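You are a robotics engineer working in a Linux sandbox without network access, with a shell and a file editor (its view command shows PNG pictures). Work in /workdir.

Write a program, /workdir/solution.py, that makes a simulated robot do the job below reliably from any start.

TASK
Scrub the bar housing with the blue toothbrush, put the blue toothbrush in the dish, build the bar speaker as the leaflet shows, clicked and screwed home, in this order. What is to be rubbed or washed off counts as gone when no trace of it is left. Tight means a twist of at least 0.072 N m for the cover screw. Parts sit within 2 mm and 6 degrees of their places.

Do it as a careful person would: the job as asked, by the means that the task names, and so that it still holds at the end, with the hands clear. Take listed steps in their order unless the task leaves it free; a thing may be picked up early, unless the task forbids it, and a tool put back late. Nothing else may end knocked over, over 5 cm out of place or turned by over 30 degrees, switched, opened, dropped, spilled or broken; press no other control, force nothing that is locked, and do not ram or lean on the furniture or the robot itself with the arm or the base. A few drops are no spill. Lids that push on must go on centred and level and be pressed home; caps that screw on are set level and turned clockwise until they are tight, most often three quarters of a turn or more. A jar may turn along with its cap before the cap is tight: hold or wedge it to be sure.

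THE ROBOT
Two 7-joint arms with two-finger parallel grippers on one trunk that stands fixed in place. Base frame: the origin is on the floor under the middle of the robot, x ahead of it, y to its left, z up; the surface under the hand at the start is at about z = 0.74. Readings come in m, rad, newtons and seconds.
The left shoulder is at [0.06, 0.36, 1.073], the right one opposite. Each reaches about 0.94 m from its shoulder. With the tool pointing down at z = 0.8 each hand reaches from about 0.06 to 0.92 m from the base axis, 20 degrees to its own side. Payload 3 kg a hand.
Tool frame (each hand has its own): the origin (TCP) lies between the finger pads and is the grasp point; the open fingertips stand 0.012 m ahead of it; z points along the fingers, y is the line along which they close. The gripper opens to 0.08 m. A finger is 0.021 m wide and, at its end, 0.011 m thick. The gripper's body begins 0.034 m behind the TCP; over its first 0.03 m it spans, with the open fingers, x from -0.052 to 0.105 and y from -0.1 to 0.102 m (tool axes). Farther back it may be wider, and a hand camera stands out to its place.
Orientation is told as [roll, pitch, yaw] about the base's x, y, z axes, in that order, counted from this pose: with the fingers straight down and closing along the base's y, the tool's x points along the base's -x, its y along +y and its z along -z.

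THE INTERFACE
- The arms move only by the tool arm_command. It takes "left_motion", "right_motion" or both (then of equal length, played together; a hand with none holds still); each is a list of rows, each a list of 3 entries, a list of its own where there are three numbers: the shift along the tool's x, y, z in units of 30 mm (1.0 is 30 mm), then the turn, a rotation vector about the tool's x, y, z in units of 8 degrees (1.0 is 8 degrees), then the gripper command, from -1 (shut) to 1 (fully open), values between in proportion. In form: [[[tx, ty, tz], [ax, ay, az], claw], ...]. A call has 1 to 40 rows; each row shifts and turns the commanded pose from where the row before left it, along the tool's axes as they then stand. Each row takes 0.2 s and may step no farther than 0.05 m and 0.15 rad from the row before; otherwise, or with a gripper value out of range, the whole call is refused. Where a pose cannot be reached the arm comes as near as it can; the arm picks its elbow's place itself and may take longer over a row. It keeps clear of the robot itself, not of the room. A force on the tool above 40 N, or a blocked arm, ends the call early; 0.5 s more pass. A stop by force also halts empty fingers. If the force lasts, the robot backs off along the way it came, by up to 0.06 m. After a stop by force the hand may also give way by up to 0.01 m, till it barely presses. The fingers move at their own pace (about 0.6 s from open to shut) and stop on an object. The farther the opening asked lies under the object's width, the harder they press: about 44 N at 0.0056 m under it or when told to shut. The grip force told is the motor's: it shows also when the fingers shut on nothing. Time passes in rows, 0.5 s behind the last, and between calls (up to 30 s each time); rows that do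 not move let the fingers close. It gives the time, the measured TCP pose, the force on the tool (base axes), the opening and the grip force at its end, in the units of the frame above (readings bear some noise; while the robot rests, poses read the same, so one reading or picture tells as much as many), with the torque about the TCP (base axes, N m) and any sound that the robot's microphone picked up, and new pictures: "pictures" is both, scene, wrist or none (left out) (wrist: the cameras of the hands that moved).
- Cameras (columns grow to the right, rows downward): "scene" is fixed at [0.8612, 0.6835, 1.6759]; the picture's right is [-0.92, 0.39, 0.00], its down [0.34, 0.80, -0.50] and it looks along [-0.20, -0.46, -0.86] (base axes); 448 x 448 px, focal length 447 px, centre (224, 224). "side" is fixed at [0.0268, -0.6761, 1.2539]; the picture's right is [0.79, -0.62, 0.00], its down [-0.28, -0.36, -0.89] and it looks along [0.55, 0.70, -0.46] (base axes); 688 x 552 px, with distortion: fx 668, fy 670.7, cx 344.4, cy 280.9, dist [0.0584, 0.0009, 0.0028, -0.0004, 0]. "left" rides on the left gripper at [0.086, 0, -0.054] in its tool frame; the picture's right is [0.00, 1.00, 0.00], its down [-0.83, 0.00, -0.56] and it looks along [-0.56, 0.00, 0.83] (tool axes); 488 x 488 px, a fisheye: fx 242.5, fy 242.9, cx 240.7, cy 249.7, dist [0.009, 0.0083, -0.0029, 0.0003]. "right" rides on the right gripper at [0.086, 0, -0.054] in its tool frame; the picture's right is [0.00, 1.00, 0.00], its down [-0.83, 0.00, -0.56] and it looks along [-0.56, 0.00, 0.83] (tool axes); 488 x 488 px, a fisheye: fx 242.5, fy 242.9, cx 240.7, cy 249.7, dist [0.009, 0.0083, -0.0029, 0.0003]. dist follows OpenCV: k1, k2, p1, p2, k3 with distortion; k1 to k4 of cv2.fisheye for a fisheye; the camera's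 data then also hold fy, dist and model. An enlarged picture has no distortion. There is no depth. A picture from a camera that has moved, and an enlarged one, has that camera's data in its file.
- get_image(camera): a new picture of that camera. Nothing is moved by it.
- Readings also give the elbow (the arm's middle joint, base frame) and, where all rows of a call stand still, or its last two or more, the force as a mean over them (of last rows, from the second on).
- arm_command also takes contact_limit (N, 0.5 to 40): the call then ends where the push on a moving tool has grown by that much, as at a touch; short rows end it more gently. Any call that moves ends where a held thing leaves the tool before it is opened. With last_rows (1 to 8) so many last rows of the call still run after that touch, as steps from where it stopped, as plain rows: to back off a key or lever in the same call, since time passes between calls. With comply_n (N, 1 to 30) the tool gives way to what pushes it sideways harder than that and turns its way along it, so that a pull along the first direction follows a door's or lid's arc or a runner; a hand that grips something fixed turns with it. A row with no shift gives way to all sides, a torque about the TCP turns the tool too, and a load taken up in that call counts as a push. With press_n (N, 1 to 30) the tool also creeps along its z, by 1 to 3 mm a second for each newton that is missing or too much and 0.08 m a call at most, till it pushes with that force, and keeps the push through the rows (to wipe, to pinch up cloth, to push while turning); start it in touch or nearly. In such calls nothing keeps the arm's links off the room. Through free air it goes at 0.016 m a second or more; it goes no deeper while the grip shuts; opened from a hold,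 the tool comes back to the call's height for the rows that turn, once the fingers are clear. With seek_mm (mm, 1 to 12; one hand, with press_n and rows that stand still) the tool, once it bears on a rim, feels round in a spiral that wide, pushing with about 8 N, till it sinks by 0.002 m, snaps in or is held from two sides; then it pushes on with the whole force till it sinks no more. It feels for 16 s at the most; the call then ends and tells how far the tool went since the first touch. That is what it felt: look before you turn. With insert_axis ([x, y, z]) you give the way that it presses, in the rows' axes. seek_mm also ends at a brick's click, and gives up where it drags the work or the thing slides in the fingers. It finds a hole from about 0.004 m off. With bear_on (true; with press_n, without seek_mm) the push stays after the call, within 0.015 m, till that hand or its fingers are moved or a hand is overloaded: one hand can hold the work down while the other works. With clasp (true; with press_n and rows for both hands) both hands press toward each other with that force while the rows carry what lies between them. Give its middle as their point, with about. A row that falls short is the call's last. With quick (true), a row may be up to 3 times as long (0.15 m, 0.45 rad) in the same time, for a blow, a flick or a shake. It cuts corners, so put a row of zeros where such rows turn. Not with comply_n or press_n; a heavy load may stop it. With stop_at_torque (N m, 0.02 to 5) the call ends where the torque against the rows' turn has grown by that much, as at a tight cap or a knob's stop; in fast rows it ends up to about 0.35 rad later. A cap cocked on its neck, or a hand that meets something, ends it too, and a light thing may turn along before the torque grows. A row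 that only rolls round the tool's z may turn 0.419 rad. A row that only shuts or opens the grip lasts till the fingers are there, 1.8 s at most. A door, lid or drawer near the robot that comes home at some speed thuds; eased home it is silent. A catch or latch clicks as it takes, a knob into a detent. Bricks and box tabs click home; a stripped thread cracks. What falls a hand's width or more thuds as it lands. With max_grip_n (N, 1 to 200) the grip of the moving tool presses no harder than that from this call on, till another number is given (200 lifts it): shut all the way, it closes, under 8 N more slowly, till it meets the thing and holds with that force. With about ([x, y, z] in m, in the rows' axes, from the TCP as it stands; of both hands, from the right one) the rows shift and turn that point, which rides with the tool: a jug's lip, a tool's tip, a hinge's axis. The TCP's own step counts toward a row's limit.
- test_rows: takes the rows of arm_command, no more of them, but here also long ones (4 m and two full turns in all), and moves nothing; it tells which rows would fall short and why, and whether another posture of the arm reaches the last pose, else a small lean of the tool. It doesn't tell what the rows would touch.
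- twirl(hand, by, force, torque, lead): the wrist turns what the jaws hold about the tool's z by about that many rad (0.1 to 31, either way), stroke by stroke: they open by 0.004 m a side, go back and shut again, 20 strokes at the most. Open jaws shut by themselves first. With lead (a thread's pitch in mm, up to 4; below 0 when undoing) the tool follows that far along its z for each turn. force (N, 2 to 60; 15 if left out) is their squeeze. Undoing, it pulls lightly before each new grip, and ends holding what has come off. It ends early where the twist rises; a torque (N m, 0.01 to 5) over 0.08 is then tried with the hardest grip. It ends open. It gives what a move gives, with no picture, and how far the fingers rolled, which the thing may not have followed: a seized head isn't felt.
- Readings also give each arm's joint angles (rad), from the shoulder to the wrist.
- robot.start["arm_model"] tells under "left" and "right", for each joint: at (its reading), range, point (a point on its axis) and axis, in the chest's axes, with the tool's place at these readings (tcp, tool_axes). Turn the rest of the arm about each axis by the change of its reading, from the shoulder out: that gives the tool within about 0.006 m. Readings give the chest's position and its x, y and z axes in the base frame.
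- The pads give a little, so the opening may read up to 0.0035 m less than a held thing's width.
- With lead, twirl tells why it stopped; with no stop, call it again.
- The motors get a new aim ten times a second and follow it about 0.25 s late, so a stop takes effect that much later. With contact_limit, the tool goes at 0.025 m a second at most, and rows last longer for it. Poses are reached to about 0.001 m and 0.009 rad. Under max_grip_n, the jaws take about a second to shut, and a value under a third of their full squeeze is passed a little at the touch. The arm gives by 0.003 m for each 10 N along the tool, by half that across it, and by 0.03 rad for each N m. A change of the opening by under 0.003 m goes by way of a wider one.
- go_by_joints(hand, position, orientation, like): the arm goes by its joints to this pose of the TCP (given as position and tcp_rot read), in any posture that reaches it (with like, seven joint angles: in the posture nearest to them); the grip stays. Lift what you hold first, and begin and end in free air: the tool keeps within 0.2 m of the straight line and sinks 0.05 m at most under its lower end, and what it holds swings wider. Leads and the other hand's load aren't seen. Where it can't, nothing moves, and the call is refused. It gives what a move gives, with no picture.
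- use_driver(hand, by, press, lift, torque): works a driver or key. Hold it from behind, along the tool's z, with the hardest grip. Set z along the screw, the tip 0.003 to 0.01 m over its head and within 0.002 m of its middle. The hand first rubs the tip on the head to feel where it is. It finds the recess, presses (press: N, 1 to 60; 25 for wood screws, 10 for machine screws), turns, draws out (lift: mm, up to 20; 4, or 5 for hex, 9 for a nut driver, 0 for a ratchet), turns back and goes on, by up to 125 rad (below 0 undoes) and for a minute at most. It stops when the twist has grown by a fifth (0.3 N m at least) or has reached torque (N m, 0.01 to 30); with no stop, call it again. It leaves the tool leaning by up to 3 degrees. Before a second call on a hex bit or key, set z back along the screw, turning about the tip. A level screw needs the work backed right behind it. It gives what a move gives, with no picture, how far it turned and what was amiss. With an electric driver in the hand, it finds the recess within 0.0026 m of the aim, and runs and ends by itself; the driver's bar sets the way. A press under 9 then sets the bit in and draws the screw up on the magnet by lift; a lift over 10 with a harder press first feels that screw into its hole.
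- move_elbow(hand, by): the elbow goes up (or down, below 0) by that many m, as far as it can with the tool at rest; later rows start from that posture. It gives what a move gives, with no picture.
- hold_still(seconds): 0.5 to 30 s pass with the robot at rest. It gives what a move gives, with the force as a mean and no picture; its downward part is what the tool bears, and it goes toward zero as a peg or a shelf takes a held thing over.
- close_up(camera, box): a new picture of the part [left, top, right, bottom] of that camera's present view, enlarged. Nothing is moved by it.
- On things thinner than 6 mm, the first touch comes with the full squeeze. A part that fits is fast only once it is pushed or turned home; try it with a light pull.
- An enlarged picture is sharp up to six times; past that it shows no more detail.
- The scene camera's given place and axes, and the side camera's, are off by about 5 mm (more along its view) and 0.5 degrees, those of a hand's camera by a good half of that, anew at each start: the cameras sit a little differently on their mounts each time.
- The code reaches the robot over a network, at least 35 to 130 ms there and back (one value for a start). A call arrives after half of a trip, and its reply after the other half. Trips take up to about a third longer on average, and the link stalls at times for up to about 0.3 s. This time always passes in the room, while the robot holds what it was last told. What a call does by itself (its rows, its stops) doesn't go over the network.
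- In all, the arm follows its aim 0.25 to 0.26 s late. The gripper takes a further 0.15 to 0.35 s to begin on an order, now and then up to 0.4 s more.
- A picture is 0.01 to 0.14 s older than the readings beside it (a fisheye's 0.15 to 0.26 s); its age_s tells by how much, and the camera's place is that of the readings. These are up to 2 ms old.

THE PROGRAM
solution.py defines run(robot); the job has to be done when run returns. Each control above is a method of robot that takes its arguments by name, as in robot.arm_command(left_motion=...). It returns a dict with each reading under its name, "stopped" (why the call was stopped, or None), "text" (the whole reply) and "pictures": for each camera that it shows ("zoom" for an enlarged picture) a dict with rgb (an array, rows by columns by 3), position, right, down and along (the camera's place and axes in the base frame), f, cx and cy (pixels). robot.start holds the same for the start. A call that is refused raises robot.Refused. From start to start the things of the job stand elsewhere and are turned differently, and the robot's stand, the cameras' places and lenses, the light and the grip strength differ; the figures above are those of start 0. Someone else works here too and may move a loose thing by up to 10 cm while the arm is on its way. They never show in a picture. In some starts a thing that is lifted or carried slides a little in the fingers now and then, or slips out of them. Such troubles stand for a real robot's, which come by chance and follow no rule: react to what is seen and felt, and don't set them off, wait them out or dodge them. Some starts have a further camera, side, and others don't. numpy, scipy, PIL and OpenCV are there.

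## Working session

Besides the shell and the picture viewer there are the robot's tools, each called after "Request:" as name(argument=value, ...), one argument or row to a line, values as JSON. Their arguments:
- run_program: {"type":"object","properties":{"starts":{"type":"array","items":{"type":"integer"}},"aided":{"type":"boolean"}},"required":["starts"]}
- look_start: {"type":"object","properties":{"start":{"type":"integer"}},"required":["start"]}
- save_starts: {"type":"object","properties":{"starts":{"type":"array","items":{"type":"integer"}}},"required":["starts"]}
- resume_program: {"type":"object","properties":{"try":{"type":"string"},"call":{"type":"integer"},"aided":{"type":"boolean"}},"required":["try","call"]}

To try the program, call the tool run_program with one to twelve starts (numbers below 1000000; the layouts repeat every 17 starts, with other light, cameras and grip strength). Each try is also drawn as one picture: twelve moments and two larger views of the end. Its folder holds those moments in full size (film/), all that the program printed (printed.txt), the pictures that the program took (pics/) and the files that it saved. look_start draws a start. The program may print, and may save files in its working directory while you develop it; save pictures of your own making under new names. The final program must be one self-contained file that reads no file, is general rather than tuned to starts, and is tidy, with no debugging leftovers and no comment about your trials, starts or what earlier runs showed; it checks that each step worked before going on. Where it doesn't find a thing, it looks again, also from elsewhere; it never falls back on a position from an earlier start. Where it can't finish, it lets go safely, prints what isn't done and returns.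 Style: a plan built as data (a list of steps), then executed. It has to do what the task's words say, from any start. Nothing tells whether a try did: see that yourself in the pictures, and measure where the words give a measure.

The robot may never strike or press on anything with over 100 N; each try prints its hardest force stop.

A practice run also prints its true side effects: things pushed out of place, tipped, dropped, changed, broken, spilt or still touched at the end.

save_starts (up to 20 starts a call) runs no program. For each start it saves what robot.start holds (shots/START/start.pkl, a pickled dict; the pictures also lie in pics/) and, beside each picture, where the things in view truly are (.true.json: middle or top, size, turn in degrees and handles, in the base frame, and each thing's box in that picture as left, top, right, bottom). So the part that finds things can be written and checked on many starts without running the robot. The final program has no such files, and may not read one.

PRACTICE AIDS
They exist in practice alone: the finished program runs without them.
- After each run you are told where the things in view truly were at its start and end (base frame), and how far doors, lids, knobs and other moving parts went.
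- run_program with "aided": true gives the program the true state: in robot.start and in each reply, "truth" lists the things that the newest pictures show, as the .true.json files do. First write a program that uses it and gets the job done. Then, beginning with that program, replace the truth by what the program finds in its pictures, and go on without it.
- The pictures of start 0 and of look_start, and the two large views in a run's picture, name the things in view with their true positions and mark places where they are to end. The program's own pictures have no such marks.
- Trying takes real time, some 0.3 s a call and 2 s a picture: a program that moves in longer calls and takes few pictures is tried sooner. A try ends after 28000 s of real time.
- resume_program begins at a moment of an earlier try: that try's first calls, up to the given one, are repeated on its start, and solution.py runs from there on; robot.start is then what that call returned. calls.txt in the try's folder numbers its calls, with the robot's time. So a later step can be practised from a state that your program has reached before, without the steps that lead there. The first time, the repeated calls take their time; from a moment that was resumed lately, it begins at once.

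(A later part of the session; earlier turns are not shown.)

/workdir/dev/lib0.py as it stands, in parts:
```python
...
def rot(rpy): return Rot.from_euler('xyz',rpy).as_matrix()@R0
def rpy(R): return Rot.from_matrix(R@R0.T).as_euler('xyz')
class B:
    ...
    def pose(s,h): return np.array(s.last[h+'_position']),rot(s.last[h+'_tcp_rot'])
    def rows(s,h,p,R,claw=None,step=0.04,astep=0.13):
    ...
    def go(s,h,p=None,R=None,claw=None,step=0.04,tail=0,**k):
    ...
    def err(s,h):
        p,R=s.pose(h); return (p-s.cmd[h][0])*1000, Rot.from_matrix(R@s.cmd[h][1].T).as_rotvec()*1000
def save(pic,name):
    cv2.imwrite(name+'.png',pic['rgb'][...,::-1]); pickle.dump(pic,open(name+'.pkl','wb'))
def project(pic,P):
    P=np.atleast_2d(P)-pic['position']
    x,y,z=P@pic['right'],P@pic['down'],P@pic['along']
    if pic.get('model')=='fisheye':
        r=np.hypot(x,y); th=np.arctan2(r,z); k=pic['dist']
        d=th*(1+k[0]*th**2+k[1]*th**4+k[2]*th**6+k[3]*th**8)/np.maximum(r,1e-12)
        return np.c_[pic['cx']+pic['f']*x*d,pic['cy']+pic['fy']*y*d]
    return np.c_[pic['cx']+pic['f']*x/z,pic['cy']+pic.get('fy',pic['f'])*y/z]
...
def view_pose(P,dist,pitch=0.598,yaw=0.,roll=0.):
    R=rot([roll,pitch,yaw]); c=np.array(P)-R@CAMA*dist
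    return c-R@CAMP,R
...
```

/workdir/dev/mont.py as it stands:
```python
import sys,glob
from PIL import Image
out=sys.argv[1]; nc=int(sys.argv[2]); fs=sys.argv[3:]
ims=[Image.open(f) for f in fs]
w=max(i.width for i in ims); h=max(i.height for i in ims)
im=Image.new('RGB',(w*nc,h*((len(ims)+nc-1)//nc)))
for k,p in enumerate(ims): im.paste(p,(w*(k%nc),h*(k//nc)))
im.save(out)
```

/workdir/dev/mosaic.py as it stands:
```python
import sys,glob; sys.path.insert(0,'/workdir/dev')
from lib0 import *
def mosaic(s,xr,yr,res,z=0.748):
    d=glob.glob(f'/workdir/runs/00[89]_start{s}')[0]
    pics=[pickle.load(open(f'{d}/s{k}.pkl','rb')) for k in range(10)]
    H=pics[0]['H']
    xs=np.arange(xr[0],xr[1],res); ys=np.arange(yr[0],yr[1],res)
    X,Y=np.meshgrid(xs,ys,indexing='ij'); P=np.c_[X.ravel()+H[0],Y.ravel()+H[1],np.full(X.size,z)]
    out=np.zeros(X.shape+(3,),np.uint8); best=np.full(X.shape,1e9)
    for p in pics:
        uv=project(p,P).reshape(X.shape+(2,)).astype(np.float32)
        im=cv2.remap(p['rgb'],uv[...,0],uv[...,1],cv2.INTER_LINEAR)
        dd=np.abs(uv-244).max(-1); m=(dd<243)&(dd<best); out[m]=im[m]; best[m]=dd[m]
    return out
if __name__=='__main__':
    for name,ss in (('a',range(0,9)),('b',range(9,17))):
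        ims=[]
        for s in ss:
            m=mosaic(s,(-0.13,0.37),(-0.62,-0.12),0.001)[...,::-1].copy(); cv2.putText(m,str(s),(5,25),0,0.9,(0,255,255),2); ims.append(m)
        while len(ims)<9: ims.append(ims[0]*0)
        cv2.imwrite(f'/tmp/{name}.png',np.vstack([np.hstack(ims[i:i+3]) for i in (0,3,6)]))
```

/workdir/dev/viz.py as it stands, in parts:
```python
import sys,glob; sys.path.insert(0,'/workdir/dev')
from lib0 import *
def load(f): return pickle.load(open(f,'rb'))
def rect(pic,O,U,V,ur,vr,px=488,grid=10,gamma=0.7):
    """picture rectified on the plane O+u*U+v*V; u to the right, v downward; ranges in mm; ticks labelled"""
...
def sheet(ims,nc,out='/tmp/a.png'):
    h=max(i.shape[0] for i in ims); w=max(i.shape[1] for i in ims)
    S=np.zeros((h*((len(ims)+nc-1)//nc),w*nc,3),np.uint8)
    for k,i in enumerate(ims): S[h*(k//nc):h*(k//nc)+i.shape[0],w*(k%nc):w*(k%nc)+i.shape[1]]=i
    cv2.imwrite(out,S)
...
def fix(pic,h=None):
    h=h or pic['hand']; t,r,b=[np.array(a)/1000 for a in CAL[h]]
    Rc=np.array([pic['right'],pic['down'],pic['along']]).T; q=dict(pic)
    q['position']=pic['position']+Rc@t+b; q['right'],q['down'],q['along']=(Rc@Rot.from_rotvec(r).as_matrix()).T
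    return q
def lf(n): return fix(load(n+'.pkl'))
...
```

View /tmp/a.png

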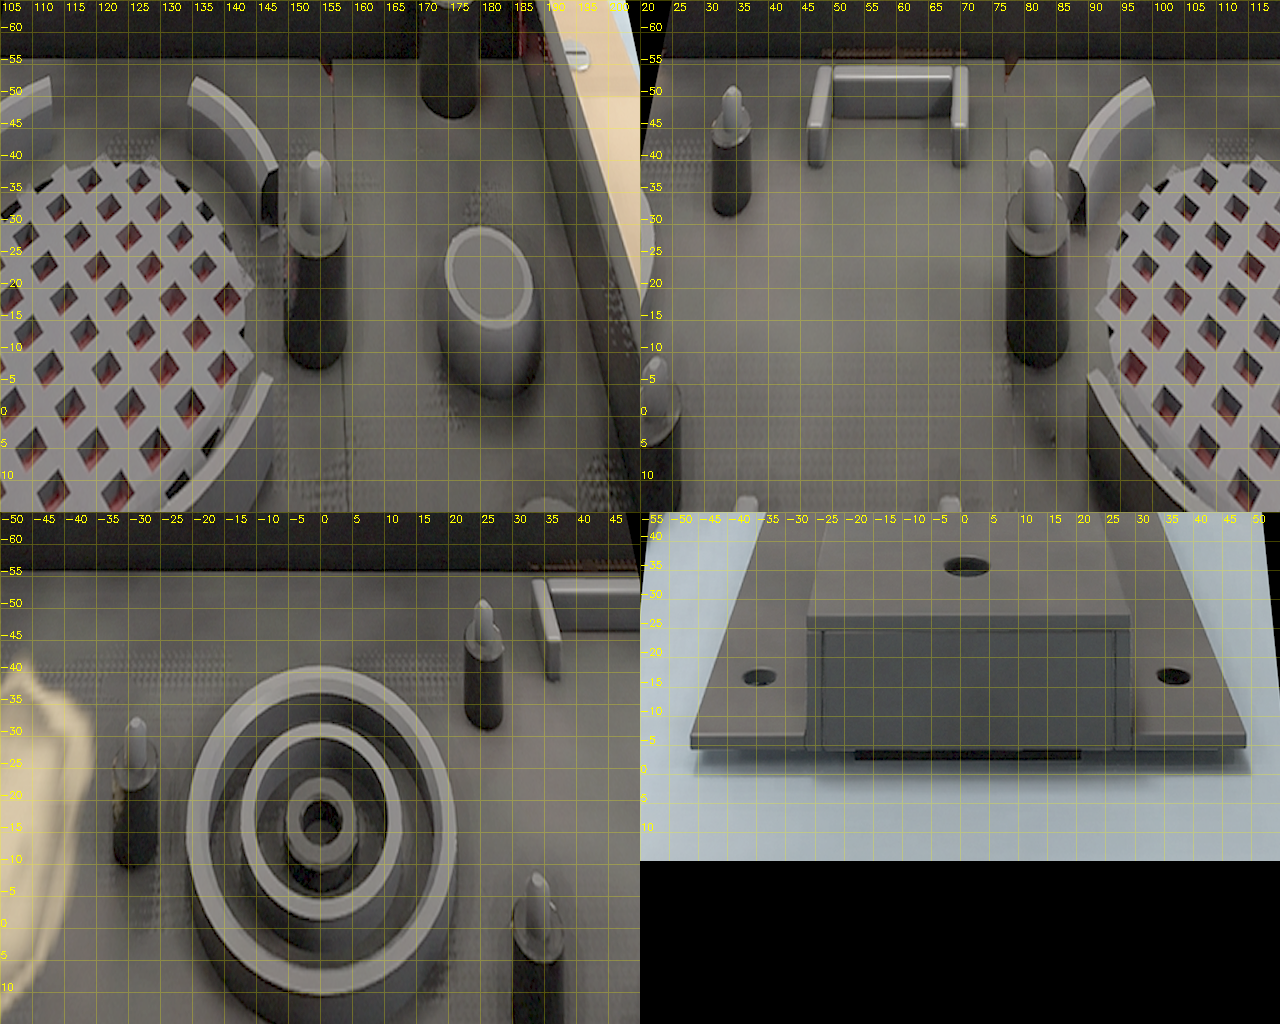

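```bash
cd /workdir/runs/011_start0; python3 - <<'E'
import sys; sys.path.insert(0,'/workdir/dev')
from viz import *
from scipy.optimize import least_squares
from scipy.ndimage import map_coordinates
def edgefit(pics,curve,x0,fixed=(),win=0.7,name=''):
    """curve(x)->(n,3) mm pts closed/open list; fits x to the nearest strong edges"""
    x=np.array(x0,float); free=[i for i in range(len(x)) if i not in fixed]
    ims=[cv2.GaussianBlur(np.sqrt(p['rgb'].astype(np.float32)/255),(0,0),0.9) for p in pics]
    for sig in (win,win,win*.6,win*.4,win*.3,win*.3):
        obs=[]
        for p,im in zip(pics,ims):
            P,T=curve(x); uv=project(p,P/1000); t=project(p,(P+T*0.01)/1000)-uv; t/=np.linalg.norm(t,axis=1)[:,None]; n=np.c_[-t[:,1],t[:,0]]
            k=p['f']/np.linalg.norm(P.mean(0)/1000-p['position'])/1000
            s=np.arange(-3*sig*k-1,3*sig*k+1,0.25); q=uv[:,None]+n[:,None]*s[None,:,None]
            V=np.stack([map_coordinates(im[...,c],[q[...,1],q[...,0]],order=1,mode='nearest') for c in range(3)],-1)
            G=np.linalg.norm(np.gradient(V,axis=1),axis=-1)*4; W=G*np.exp(-(s/k/sig)**2/2/4); j=W.argmax(1); g=G[np.arange(len(j)),j]
            obs.append((p,uv+n*s[j][:,None],n,np.minimum(g/0.02,1)/k))
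        def res(y):
            z=x.copy(); z[free]=y; P,_=curve(z)
            return np.concatenate([((project(p,P/1000)-u)*n).sum(1)*w for p,u,n,w in obs])
        r=least_squares(res,x[free],loss='cauchy',f_scale=0.15); x[free]=r.x
    print(name,np.round(x,2),'med',np.round(np.median(np.abs(r.fun)),3)); return x
def circ(O):
    a=np.linspace(0,2*np.pi,60,endpoint=False); C=np.c_[np.cos(a),np.sin(a),0*a]; T=np.c_[-np.sin(a),np.cos(a),0*a]
    return lambda x:(np.array(O)+x[:3]+C*x[3],T)
def rectc(O):
    s=np.linspace(-.8,.8,20); o=np.ones(20)
    Q=np.r_[np.c_[s,o],np.c_[s,-o],np.c_[o,s],np.c_[-o,s]]; T=np.r_[[[1,0,0]]*40,[[0,1,0]]*40]
    def f(x):
        R=Rot.from_euler('z',x[5],degrees=True).as_matrix(); return np.array(O)+x[:3]+np.c_[Q*x[3:5],np.zeros(80)]@R.T,T@R.T
    return f
import inspect
open('/workdir/dev/meas.py','w').write('''from viz import *
from scipy.optimize import least_squares
from scipy.ndimage import map_coordinates
''')
O=[515,70,740]
a=[lf('ht0'),lf('ho0')]; b=[lf('ht1'),lf('ho1')]; c=[lf('ht2'),lf('ho2')]
edgefit(a,circ(O),[0,154,30,5],name='post'); edgefit(b,circ(O),[0,82,30,5],name='post')
edgefit(a,circ(O),[0,181,21.5,7],name='spig'); edgefit([lf('ht4')],circ(O),[0,-181,21.5,7],fixed=[2],name='spig')
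edgefit([lf('ht4')],circ(O),[0,-154,30,5],fixed=[2],name='post');edgefit([lf('ht3')],circ(O),[0,-82,30,5],fixed=[2],name='post')
edgefit(c,circ(O),[0,-29,25,3.5],name='pin'); edgefit(b+c,circ(O),[18,29,25,3.5],name='pin'); edgefit(b+c,circ(O),[-18,29,25,3.5],name='pin')
edgefit(c,circ(O),[0,0,15,20],name='ring')
edgefit([lf('drv_t'),lf('drv_s')],circ([666,408,740]),[0,0,26,15.5],name='magnet',win=1)
edgefit([lf('drv_t')],circ([666,408,740]),[0,0,2,29],fixed=[2],name='flange',win=1)
edgefit([lf('tube_t'),lf('tube_s')],circ([628,512,740]),[0,0,31,11.5],name='tube',win=1)
edgefit([lf('gas_t'),lf('gas_s')],circ([480,369,740]),[0,0,15,29],name='gasket',win=1)
edgefit([lf('gas_t'),lf('gas_s')],circ([480,369,740]),[0,0,15,23.5],name='gasket in',win=1)
edgefit([lf('cl_t'),lf('cl_s')],rectc([423,151,740]),[0,0,22,43,8,-94],name='clamp',win=1)
edgefit([lf('bat_t')],rectc([553,-242,740]),[0,0,16,11,32,-18],fixed=[2],name='bat',win=1)
edgefit([lf('foot_t')],circ([481,-375,740]),[0,0,14,9],fixed=[2],name='foot',win=1)
edgefit([lf('cov_t')],circ([659,106,740]),[0,181,27.4,4],fixed=[2],name='foothole',win=1.5)
edgefit([lf('cov_t')],circ([659,106,740]),[38.5,181,6.6,3],fixed=[2],name='hole',win=1.5)
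edgefit([lf('cov_t')],circ([659,106,740]),[-38.5,181,6.6,3],fixed=[2],name='hole',win=1.5)
ims=[rect(lf('ht0'),[.515,.07,.764],Y,X,(105,205),(-50,50),px=500,grid=10),
rect(lf('ht1'),[.515,.07,.760],Y,X,(25,125),(-50,50),px=500,grid=10),
rect(lf('drv_s'),[.666,.408,.74],Y,-Z,(-35,35),(-40,15),px=500,grid=5),
rect(lf('cl_s'),[.423,.151,.74],Rot.from_euler('z',-4,degrees=True).apply(Y),-Z,(-50,50),(-35,15),px=500,grid=5),
rect(lf('foot_s'),[.481,-.375,.74],Y,-Z,(-15,15),(-22,8),px=500,grid=2),
rect(lf('scr_s'),[.528,-.41,.74],Y,-Z,(-15,15),(-22,8),px=500,grid=2)]
sheet(ims,3)
E
```

```text
post [  0.42 154.08  30.04   4.83] med 0.071
post [ 0.25 82.07 30.7   5.01] med 0.042
spig [  0.17 181.31  21.81   6.71] med 0.023
spig [   0.07 -180.85   21.5     6.71] med 0.011
post [  -0.   -153.76   30.      5.02] med 0.019
post [ -0.08 -81.69  30.     4.55] med 0.012
pin [  0.   -28.92  25.57   3.31] med 0.061
pin [19.17 29.1  25.48  3.16] med 0.105
pin [-18.87  28.91  25.57   3.31] med 0.071
ring [ 0.24  0.07 15.87 18.99] med 0.035
magnet [ 0.66  0.36 25.82 16.75] med 0.06
flange [ 0.63  0.42  2.   29.16] med 0.035
tube [ 0.38  0.09 30.91 11.51] med 0.019
gasket [ 0.15  0.25 14.3  29.07] med 0.035
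gasket in [ 0.17  0.23 15.   23.51] med 0.027
clamp [  0.53  -0.09  21.68  43.     7.94 -93.42] med 0.078
bat [  1.08   0.03  16.    10.83  31.67 -17.77] med 0.013
foot [ 0.9   0.58 14.    8.99] med 0.026
foothole [  1.32 180.92  27.4    4.37] med 0.087
hole [ 39.51 180.78   6.6    3.46] med 0.033
hole [-37.53 181.16   6.6    3.52] med 0.031
```

View /tmp/a.png

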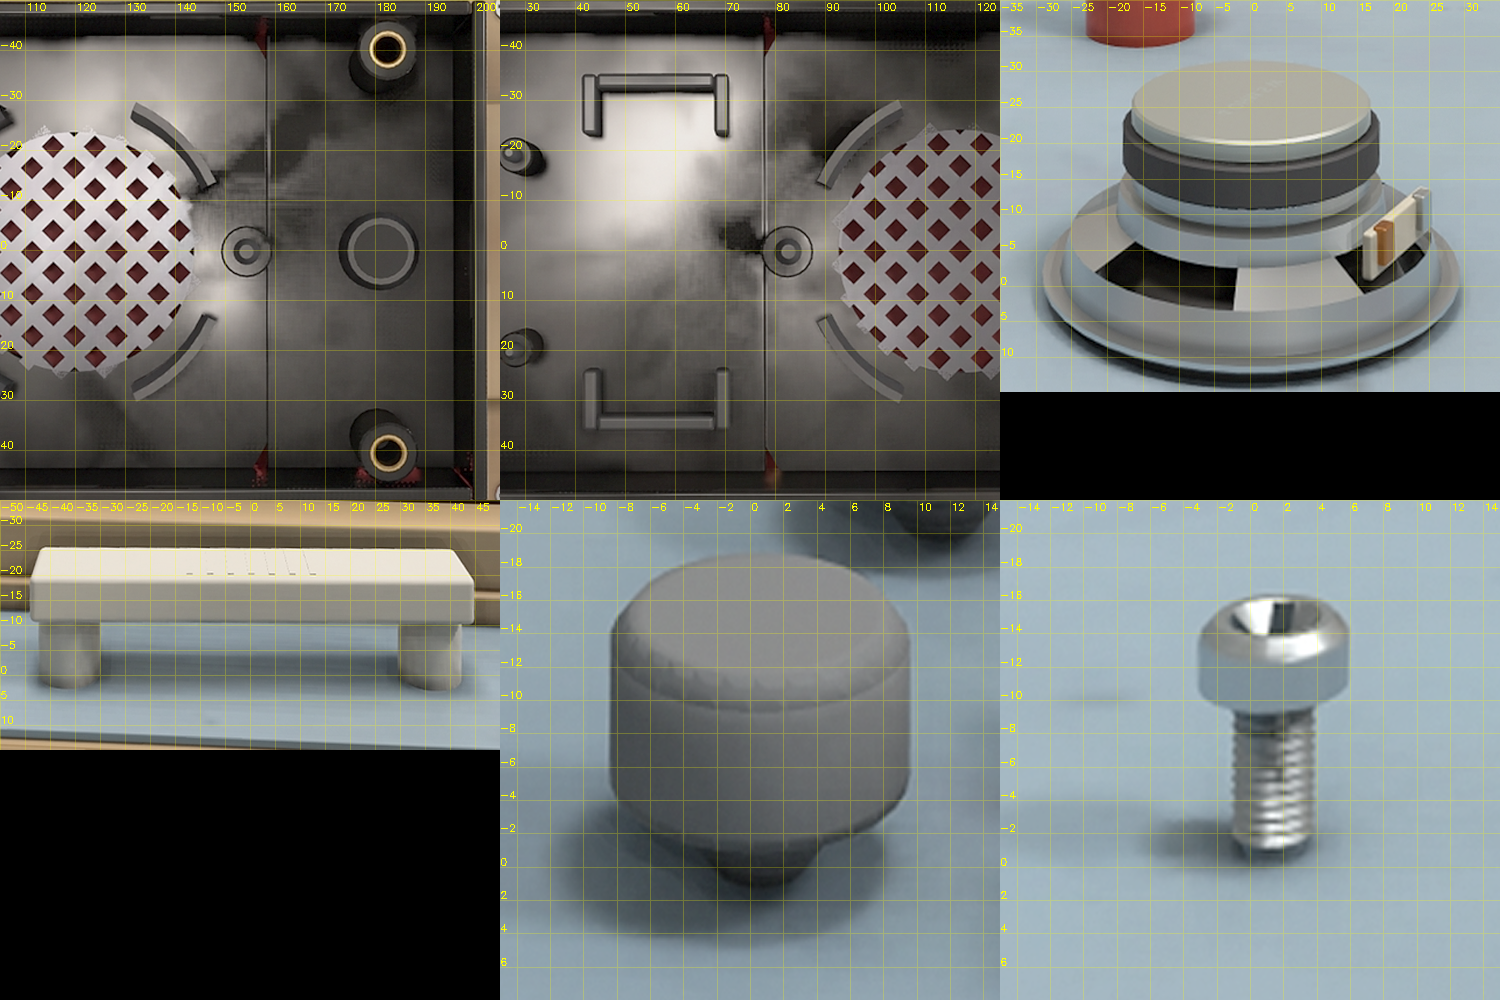

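```bash
cd /workdir
cat > dev/meas.py <<'E'
from viz import *
from scipy.optimize import least_squares
from scipy.ndimage import map_coordinates
def edgefit(pics,curve,x0,fixed=(),win=0.7,name=''):
    x=np.array(x0,float); free=[i for i in range(len(x)) if i not in fixed]
    ims=[cv2.GaussianBlur(np.sqrt(p['rgb'].astype(np.float32)/255),(0,0),0.9) for p in pics]
    for sig in (win,win,win,win*.6,win*.4,win*.3,win*.3):
        obs=[]
        for p,im in zip(pics,ims):
            P,T=curve(x); uv=project(p,P/1000); t=project(p,(P+T*0.01)/1000)-uv; t/=np.linalg.norm(t,axis=1)[:,None]; n=np.c_[-t[:,1],t[:,0]]
            k=p['f']/np.linalg.norm(P.mean(0)/1000-p['position'])/1000
            s=np.arange(-3*sig*k-1,3*sig*k+1,0.25); q=uv[:,None]+n[:,None]*s[None,:,None]
            V=np.stack([map_coordinates(im[...,c],[q[...,1],q[...,0]],order=1,mode='nearest') for c in range(3)],-1)
            G=np.linalg.norm(np.gradient(V,axis=1),axis=-1)*4; W=G*np.exp(-(s/k/sig)**2/2/4); j=W.argmax(1); g=G[np.arange(len(j)),j]
            obs.append((p,uv+n*s[j][:,None],n,np.minimum(g/0.02,1)/k))
        def res(y):
            z=x.copy(); z[free]=y; P,_=curve(z)
            return np.concatenate([((project(p,P/1000)-u)*n).sum(1)*w for p,u,n,w in obs])
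        r=least_squares(res,x[free],loss='cauchy',f_scale=0.15); x[free]=r.x
    print(name,np.round(x,2),'med',np.round(np.median(np.abs(r.fun)),3)); return x
def circ(O):
    a=np.linspace(0,2*np.pi,60,endpoint=False); C=np.c_[np.cos(a),np.sin(a),0*a]; T=np.c_[-np.sin(a),np.cos(a),0*a]
    return lambda x:(np.array(O)+x[:3]+C*x[3],T)
def rectc(O):
    s=np.linspace(-.8,.8,20); o=np.ones(20)
    Q=np.r_[np.c_[s,o],np.c_[s,-o],np.c_[o,s],np.c_[-o,s]]; T=np.r_[[[1,0,0]]*40,[[0,1,0]]*40]
    def f(x):
        R=Rot.from_euler('ZYX',[x[5]]+(list(x[6:8]) if len(x)>6 else [0,0]),degrees=True).as_matrix(); return np.array(O)+x[:3]+np.c_[Q*x[3:5],np.zeros(80)]@R.T,T@R.T
    return f
E
cd runs/011_start0; python3 - <<'E'
import sys; sys.path.insert(0,'/workdir/dev')
from meas import *
bd=[lf('bd_t'),lf('bd_s')]
x=edgefit(bd,rectc([446,-249,740]),[0,0,8,35,25,166,10,0],win=2.5,name='board',fixed=[3,4])
x=edgefit(bd,rectc([446,-249,740]),x,win=0.7,name='board')
R=Rot.from_euler('ZYX',x[5:8],degrees=True).as_matrix(); O=(np.array([446,-249,740])+x[:3])/1000
s=edgefit([lf('scr_t')],circ([528,-410,740]),[0,0,13,4.5],fixed=[2],win=1.5,name='screw')
pl=[lf('plug_t'),lf('plug_s')]
ims=[rect(bd[0],O,R[:,0],-R[:,1],(-40,40),(-40,40),px=500,grid=5),rect(bd[0],O+R[:,2]*0.007,R[:,0],-R[:,1],(-40,40),(-40,40),px=500,grid=5),rect(bd[1],O+R[:,2]*0.007,R[:,0],-R[:,1],(-40,40),(-40,40),px=500,grid=5),
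rect(pl[0],[.612,-.161,.756],Y,X,(-20,20),(-20,20),px=500,grid=5),rect(pl[1],[.612,-.161,.756],Y,X,(-20,20),(-30,10),px=500,grid=5),
rect(lf('scr_s'),[.528+s[0]/1000,-.41+s[1]/1000,.74],Y,-Z,(-15,15),(-22,8),px=500,grid=2)]
sheet(ims,3)
E
```

```text
board [  1.32   0.25   8.36  35.    25.   165.93   9.14  -2.8 ] med 0.07
board [  1.33   0.24   8.34  35.04  25.02 165.86   9.06  -2.7 ] med 0.045
screw [ 3.01  1.17 13.    2.89] med 0.026
```

View /tmp/a.png

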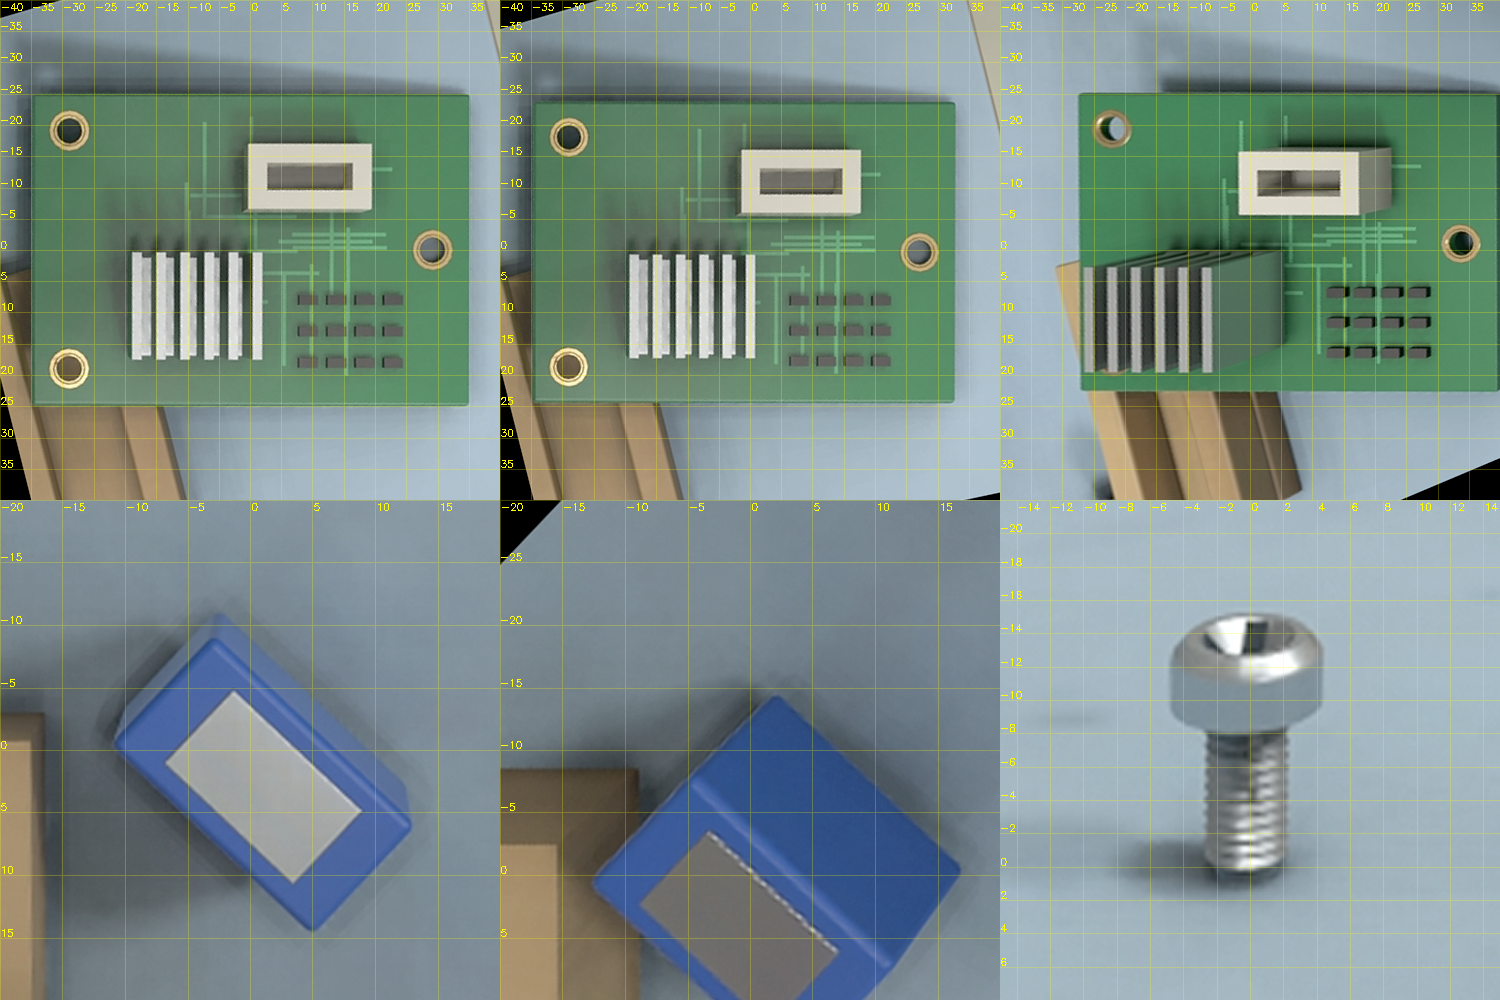

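```bash
cd /workdir/runs/011_start0; python3 - <<'E'
import sys; sys.path.insert(0,'/workdir/dev')
from meas import *
pl=[lf('plug_t'),lf('plug_s')]
x=edgefit(pl,rectc([612,-161,740]),[1.8,1,19.5,7,4,47],win=0.8,name='label')
edgefit(pl[:1],rectc([612,-161,740]),[x[0],x[1],x[2]-.8,11,6,x[5]],win=0.5,name='body',fixed=[2])
bd=[lf('bd_t'),lf('bd_s')]
R=Rot.from_euler('ZYX',[165.86,9.06,-2.7],degrees=True).as_matrix(); O=np.array([446+1.33,-249+.24,748.34])
def loc(f): return lambda x:(lambda P,T:(O+P@R.T,T@R.T))(*f(x))
edgefit(bd,loc(rectc([0,0,0])),[8,11,7,9.5,5,0],name='socket',win=.5)
edgefit(bd,loc(rectc([0,0,0])),[8,11,7,6.5,2,0],name='slot',win=.4)
edgefit(bd,loc(rectc([0,0,0])),[-10,-9,13,9.7,8,0],name='sink',win=.5)
edgefit(bd,loc(circ([0,0,0])),[29,0,0,2.1],name='hole',win=.3)
Rp=Rot.from_euler('z',x[5],degrees=True).as_matrix(); Op=np.array([612+x[0],-161+x[1],740])/1000
H=[.515,.07,.74]
ims=[rect(pl[1],Op-Rp[:,1]*0.006*np.sign(Rp[:,1]@(Op-pl[1]['position'])),Rp[:,0],-Z,(-20,20),(-30,10),px=500,grid=2),
rect(lf('br_h'),[.76,.229,.74],Y,-Z,(-105,-45),(-40,20),px=500,grid=5),
rect(lf('tool_s'),[.515+.235,.07,.74],Y,-Z,(-440,-180),(-240,20),px=500,grid=20),
rect(lf('tool_t'),[.515,.07,.74+.2],Y,X,(-380,-260),(170,290),px=500,grid=10),
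rect(lf('tool_t2'),[.515,.07,.74+.056],Y,X,(-460,-200),(80,340),px=500,grid=20),
rect(lf('tool_y'),[.515,.07-.318,.74],X,-Z,(110,370),(-240,20),px=500,grid=20)]
sheet(ims,3)
ims=[rect(lf('br_t'),[.76,.229,.762],Y,X,(-100,100),(-20,20),px=1000,grid=10),rect(lf('br_s'),[.76,.229,.74],Y,-Z,(-100,100),(-40,10),px=1000,grid=10),rect(lf('dish_t'),[.775,-.015,.755],Y,X,(-130,130),(-45,45),px=1000,grid=10)]
cv2.imwrite('/tmp/b.png',np.vstack([i[:,:995] for i in ims]))
E
```

```text
label [ 2.06  1.07 19.76  6.95  3.97 46.72] med 0.034
body [ 2.08  1.06 18.96 10.97  5.98 46.7 ] med 0.004
socket [ 8.04 10.81  7.38  9.56  5.15 -0.22] med 0.025
slot [ 8.06 10.91  7.41  6.59  2.07 -0.11] med 0.026
sink [-10.01  -9.05  13.29   9.74   7.98   0.02] med 0.034
hole [29.12 -0.08  0.18  1.98] med 0.038
```

View /tmp/a.png

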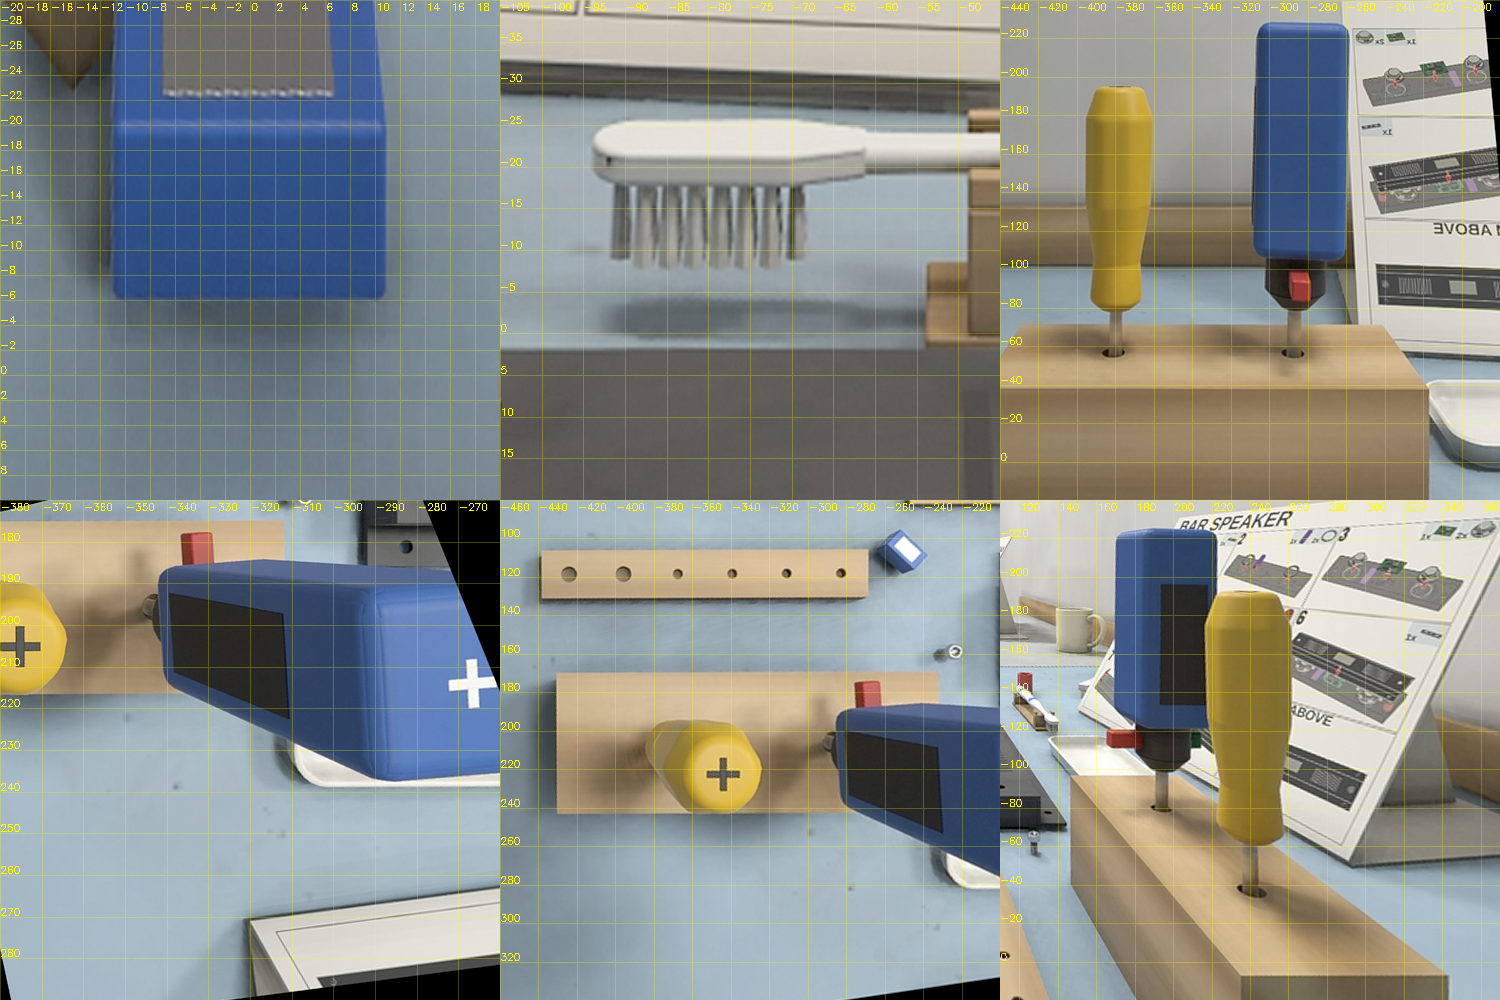

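View /tmp/b.png

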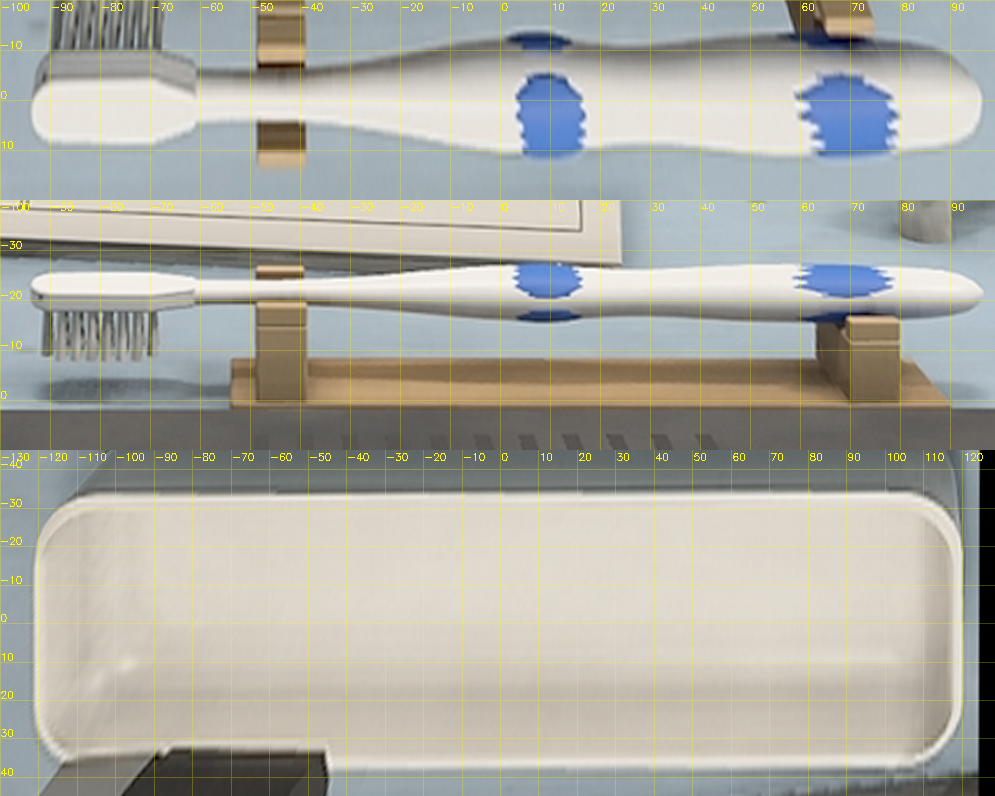

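```bash
cd /workdir
cd runs/011_start0; python3 - <<'E'
import sys; sys.path.insert(0,'/workdir/dev')
from meas import *
def tri(obs):
    A=np.zeros((3,3)); b=np.zeros(3)
    for p,P in obs:
        d=np.array(P)/1000+[.515,.07,.74]-p['position']; d/=np.linalg.norm(d); M=np.eye(3)-np.outer(d,d); A+=M; b+=M@p['position']
    return (np.linalg.solve(A,b)-[.515,.07,.74])*1000
s,t,t2,y=lf('tool_s'),lf('tool_t'),lf('tool_t2'),lf('tool_y')
print('hole blue',tri([(s,[235,-287,56]),(y,[194,-318,80])]))
print('hole yel',tri([(s,[235,-381,56]),(y,[241,-318,36])]))
print('top blue',tri([(s,[235,-283,227]),(t,[214,-266.5,200])]))
print('top yel',tri([(s,[235,-378,195]),(t,[205,-375,200])]))
print('block corner',tri([(s,[235,-217,39]),(t2,[169.5,-231,56])]))
O=[515,70,740]
edgefit([s,t2,y],rectc(O),[205,-332,65,35,92,0],win=2,name='block')
edgefit([t2,lf('fix_t')],rectc(O),[110,-350,14,14,94,0],win=3,name='strip')
ims=[rect(lf('fix_t'),[.515,.07,.752],Y,X,(-440,-260),(-125,55),px=500,grid=10),rect(lf('fix_s'),[.515-.055,.07,.74],Y,-Z,(-440,-340),(-60,40),px=500,grid=10),
rect(lf('rail_t'),[.515,.07,.7496],Y,X,(245,445),(-135,65),px=500,grid=10)]
sheet(ims,3)
from mosaic import mosaic
ims=[]
for k in (0,3,9,12,13,15):
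    m=mosaic(k,(-0.13,0.45),(-0.35,0.65),0.002,0.745)[...,::-1].copy()
    for v in range(-100,450,100): cv2.line(m,(0,(v+130)//2),(8,(v+130)//2),(0,255,255)); cv2.putText(m,str(v),(10,(v+130)//2+4),0,0.35,(0,255,255))
    for v in range(-300,650,100): cv2.putText(m,'|%d'%v,((v+350)//2-1,10),0,0.35,(0,255,255))
    ims.append(m)
sheet(ims,3,'/tmp/b.png')
a=cv2.imread('/tmp/a.png'); b=cv2.imread('/tmp/b.png'); cv2.imwrite('/tmp/a.png',np.vstack([a[:,:1497],b[:,:1497]]))
E
python3 /workdir/dev/mont.py /tmp/b.png 3 leaf0.png leaf1.png leaf2.png
```

```text
hole blue [ 205.974  -291.3419   68.8329]
hole yel [ 205.4152 -377.5484   68.8234]
top blue [ 209.6617 -287.072   225.7207]
top yel [ 205.4103 -374.4857  196.2468]
block corner [ 170.091  -239.4584   70.5624]
block [ 204.81 -335.04   69.66   35.12   95.22    0.28] med 0.094
strip [ 107.1  -350.61   -0.76   14.59   91.95    0.2 ] med 0.056
```

View /tmp/a.png

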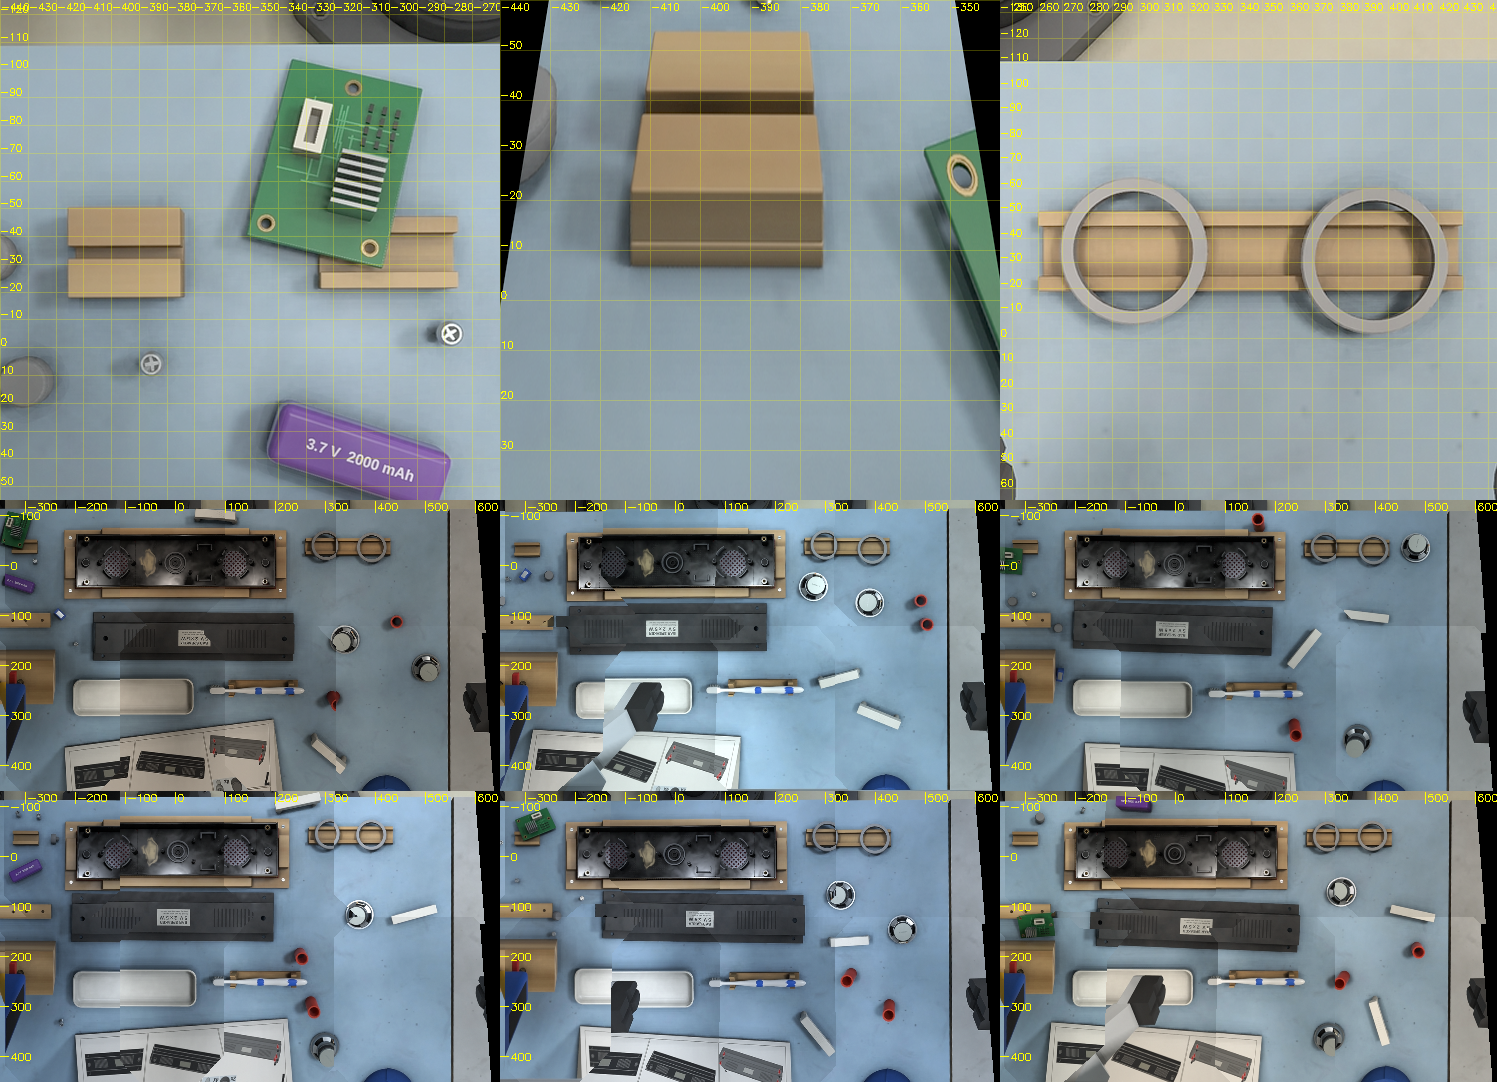

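View /tmp/b.png

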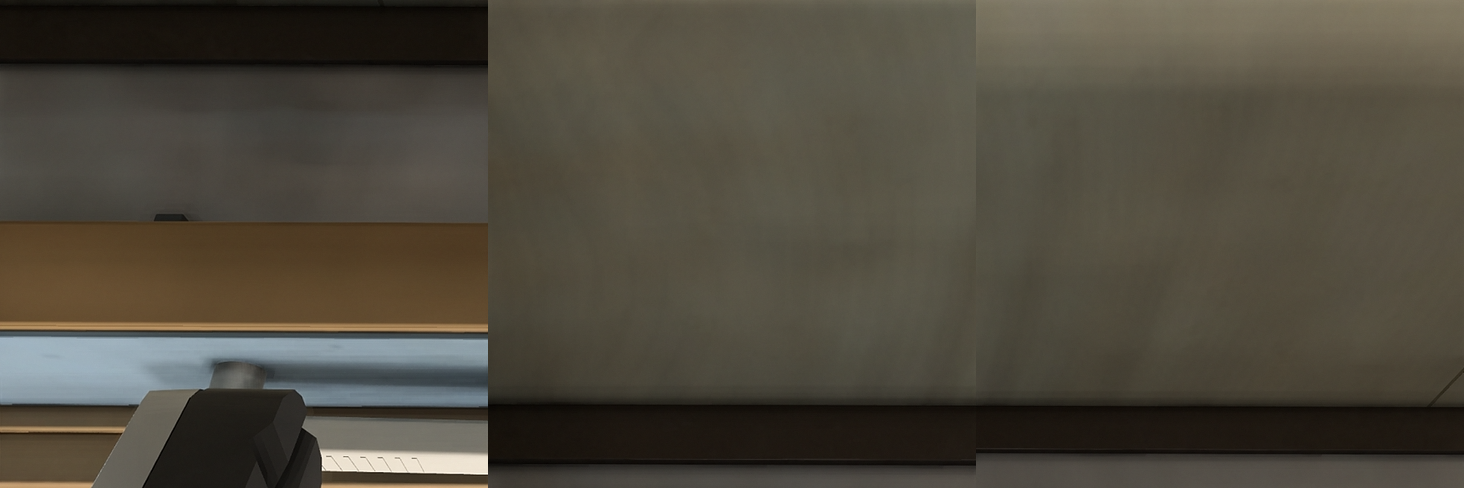

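```bash
cd /workdir/runs/011_start0; python3 - <<'E'
import sys; sys.path.insert(0,'/workdir/dev')
from viz import *
for n in ('cl_s','br_t','br_s','dish_t'):
    p=load(n+'.pkl'); print(n,p['tcp']['left'][0],rpy(p['tcp']['left'][1]))
for n in ('leaf','leaf0'):
    p=load(n+'.pkl'); print(n,p['position'],p['along'])
print(view_pose([0.76,0.229,0.758],0.25)[0],view_pose([0.76,0.229,0.758],0.25,-0.2)[0],view_pose([0.775,-0.015,0.745],0.25)[0])
E
cat printed.txt
```

```text
cl_s [0.3128 0.1497 0.8611] [ 0.    -0.701  0.   ]
br_t [0.481  0.1794 0.9254] [-0.007 -0.262  0.002]
br_s [0.4596 0.1792 0.8931] [-0.007 -0.503  0.005]
dish_t [0.4953 0.1125 0.9043] [-0.007 -0.286  0.002]
leaf [0.1897 0.2239 0.8267] [ 0.8133 -0.003  -0.5817]
leaf0 [0.1897 0.2239 0.8267] [ 0.8133 -0.003  -0.5818]
[0.8008 0.229  0.915 ] [0.6761 0.229  0.8968] [ 0.8158 -0.015   0.902 ]
```

```bash
cd /workdir
cat > solution.py <<'E'
import sys, os
sys.path.insert(0,'/workdir/dev')
from lib0 import *
def run(robot):
    b=B(robot); L,Rt='left','right'
    b.go(Rt,[0.45,-0.4,1.07])
    b.go(L,[0.3128,0.15,0.88],rot([0,-0.7,0])); print(b.err(L))
    p,R=view_pose([0.76,0.229,0.758],0.25)
    print(robot.test_rows(left_motion=b.rows(L,p,R)))
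    r=b.go(L,p,R); print(r['text'],{k:v for k,v in r.items() if k not in('text',) and not k.startswith(('left','right'))})
    b.cmd[L]=b.pose(L)
    r=b.go(L,[0.6,0.1,1.0],rot([0,0,0])); print(b.err(L))
    b.go(L,[0.78,0.06,1.06],rot([0,-0.75,0]));print(b.err(L))
    b.last=robot.hold_still(seconds=1)
    r=robot.get_image(camera=L); r['pictures'][L]['hand']=L; save(r['pictures'][L],'leaf')
    for k,box in enumerate(([120,190,200,270],[200,130,280,210],[280,130,360,210])):
        save(robot.close_up(camera=L,box=box)['pictures']['zoom'],f'leaf{k}')
E
```

```text
(no output)
```

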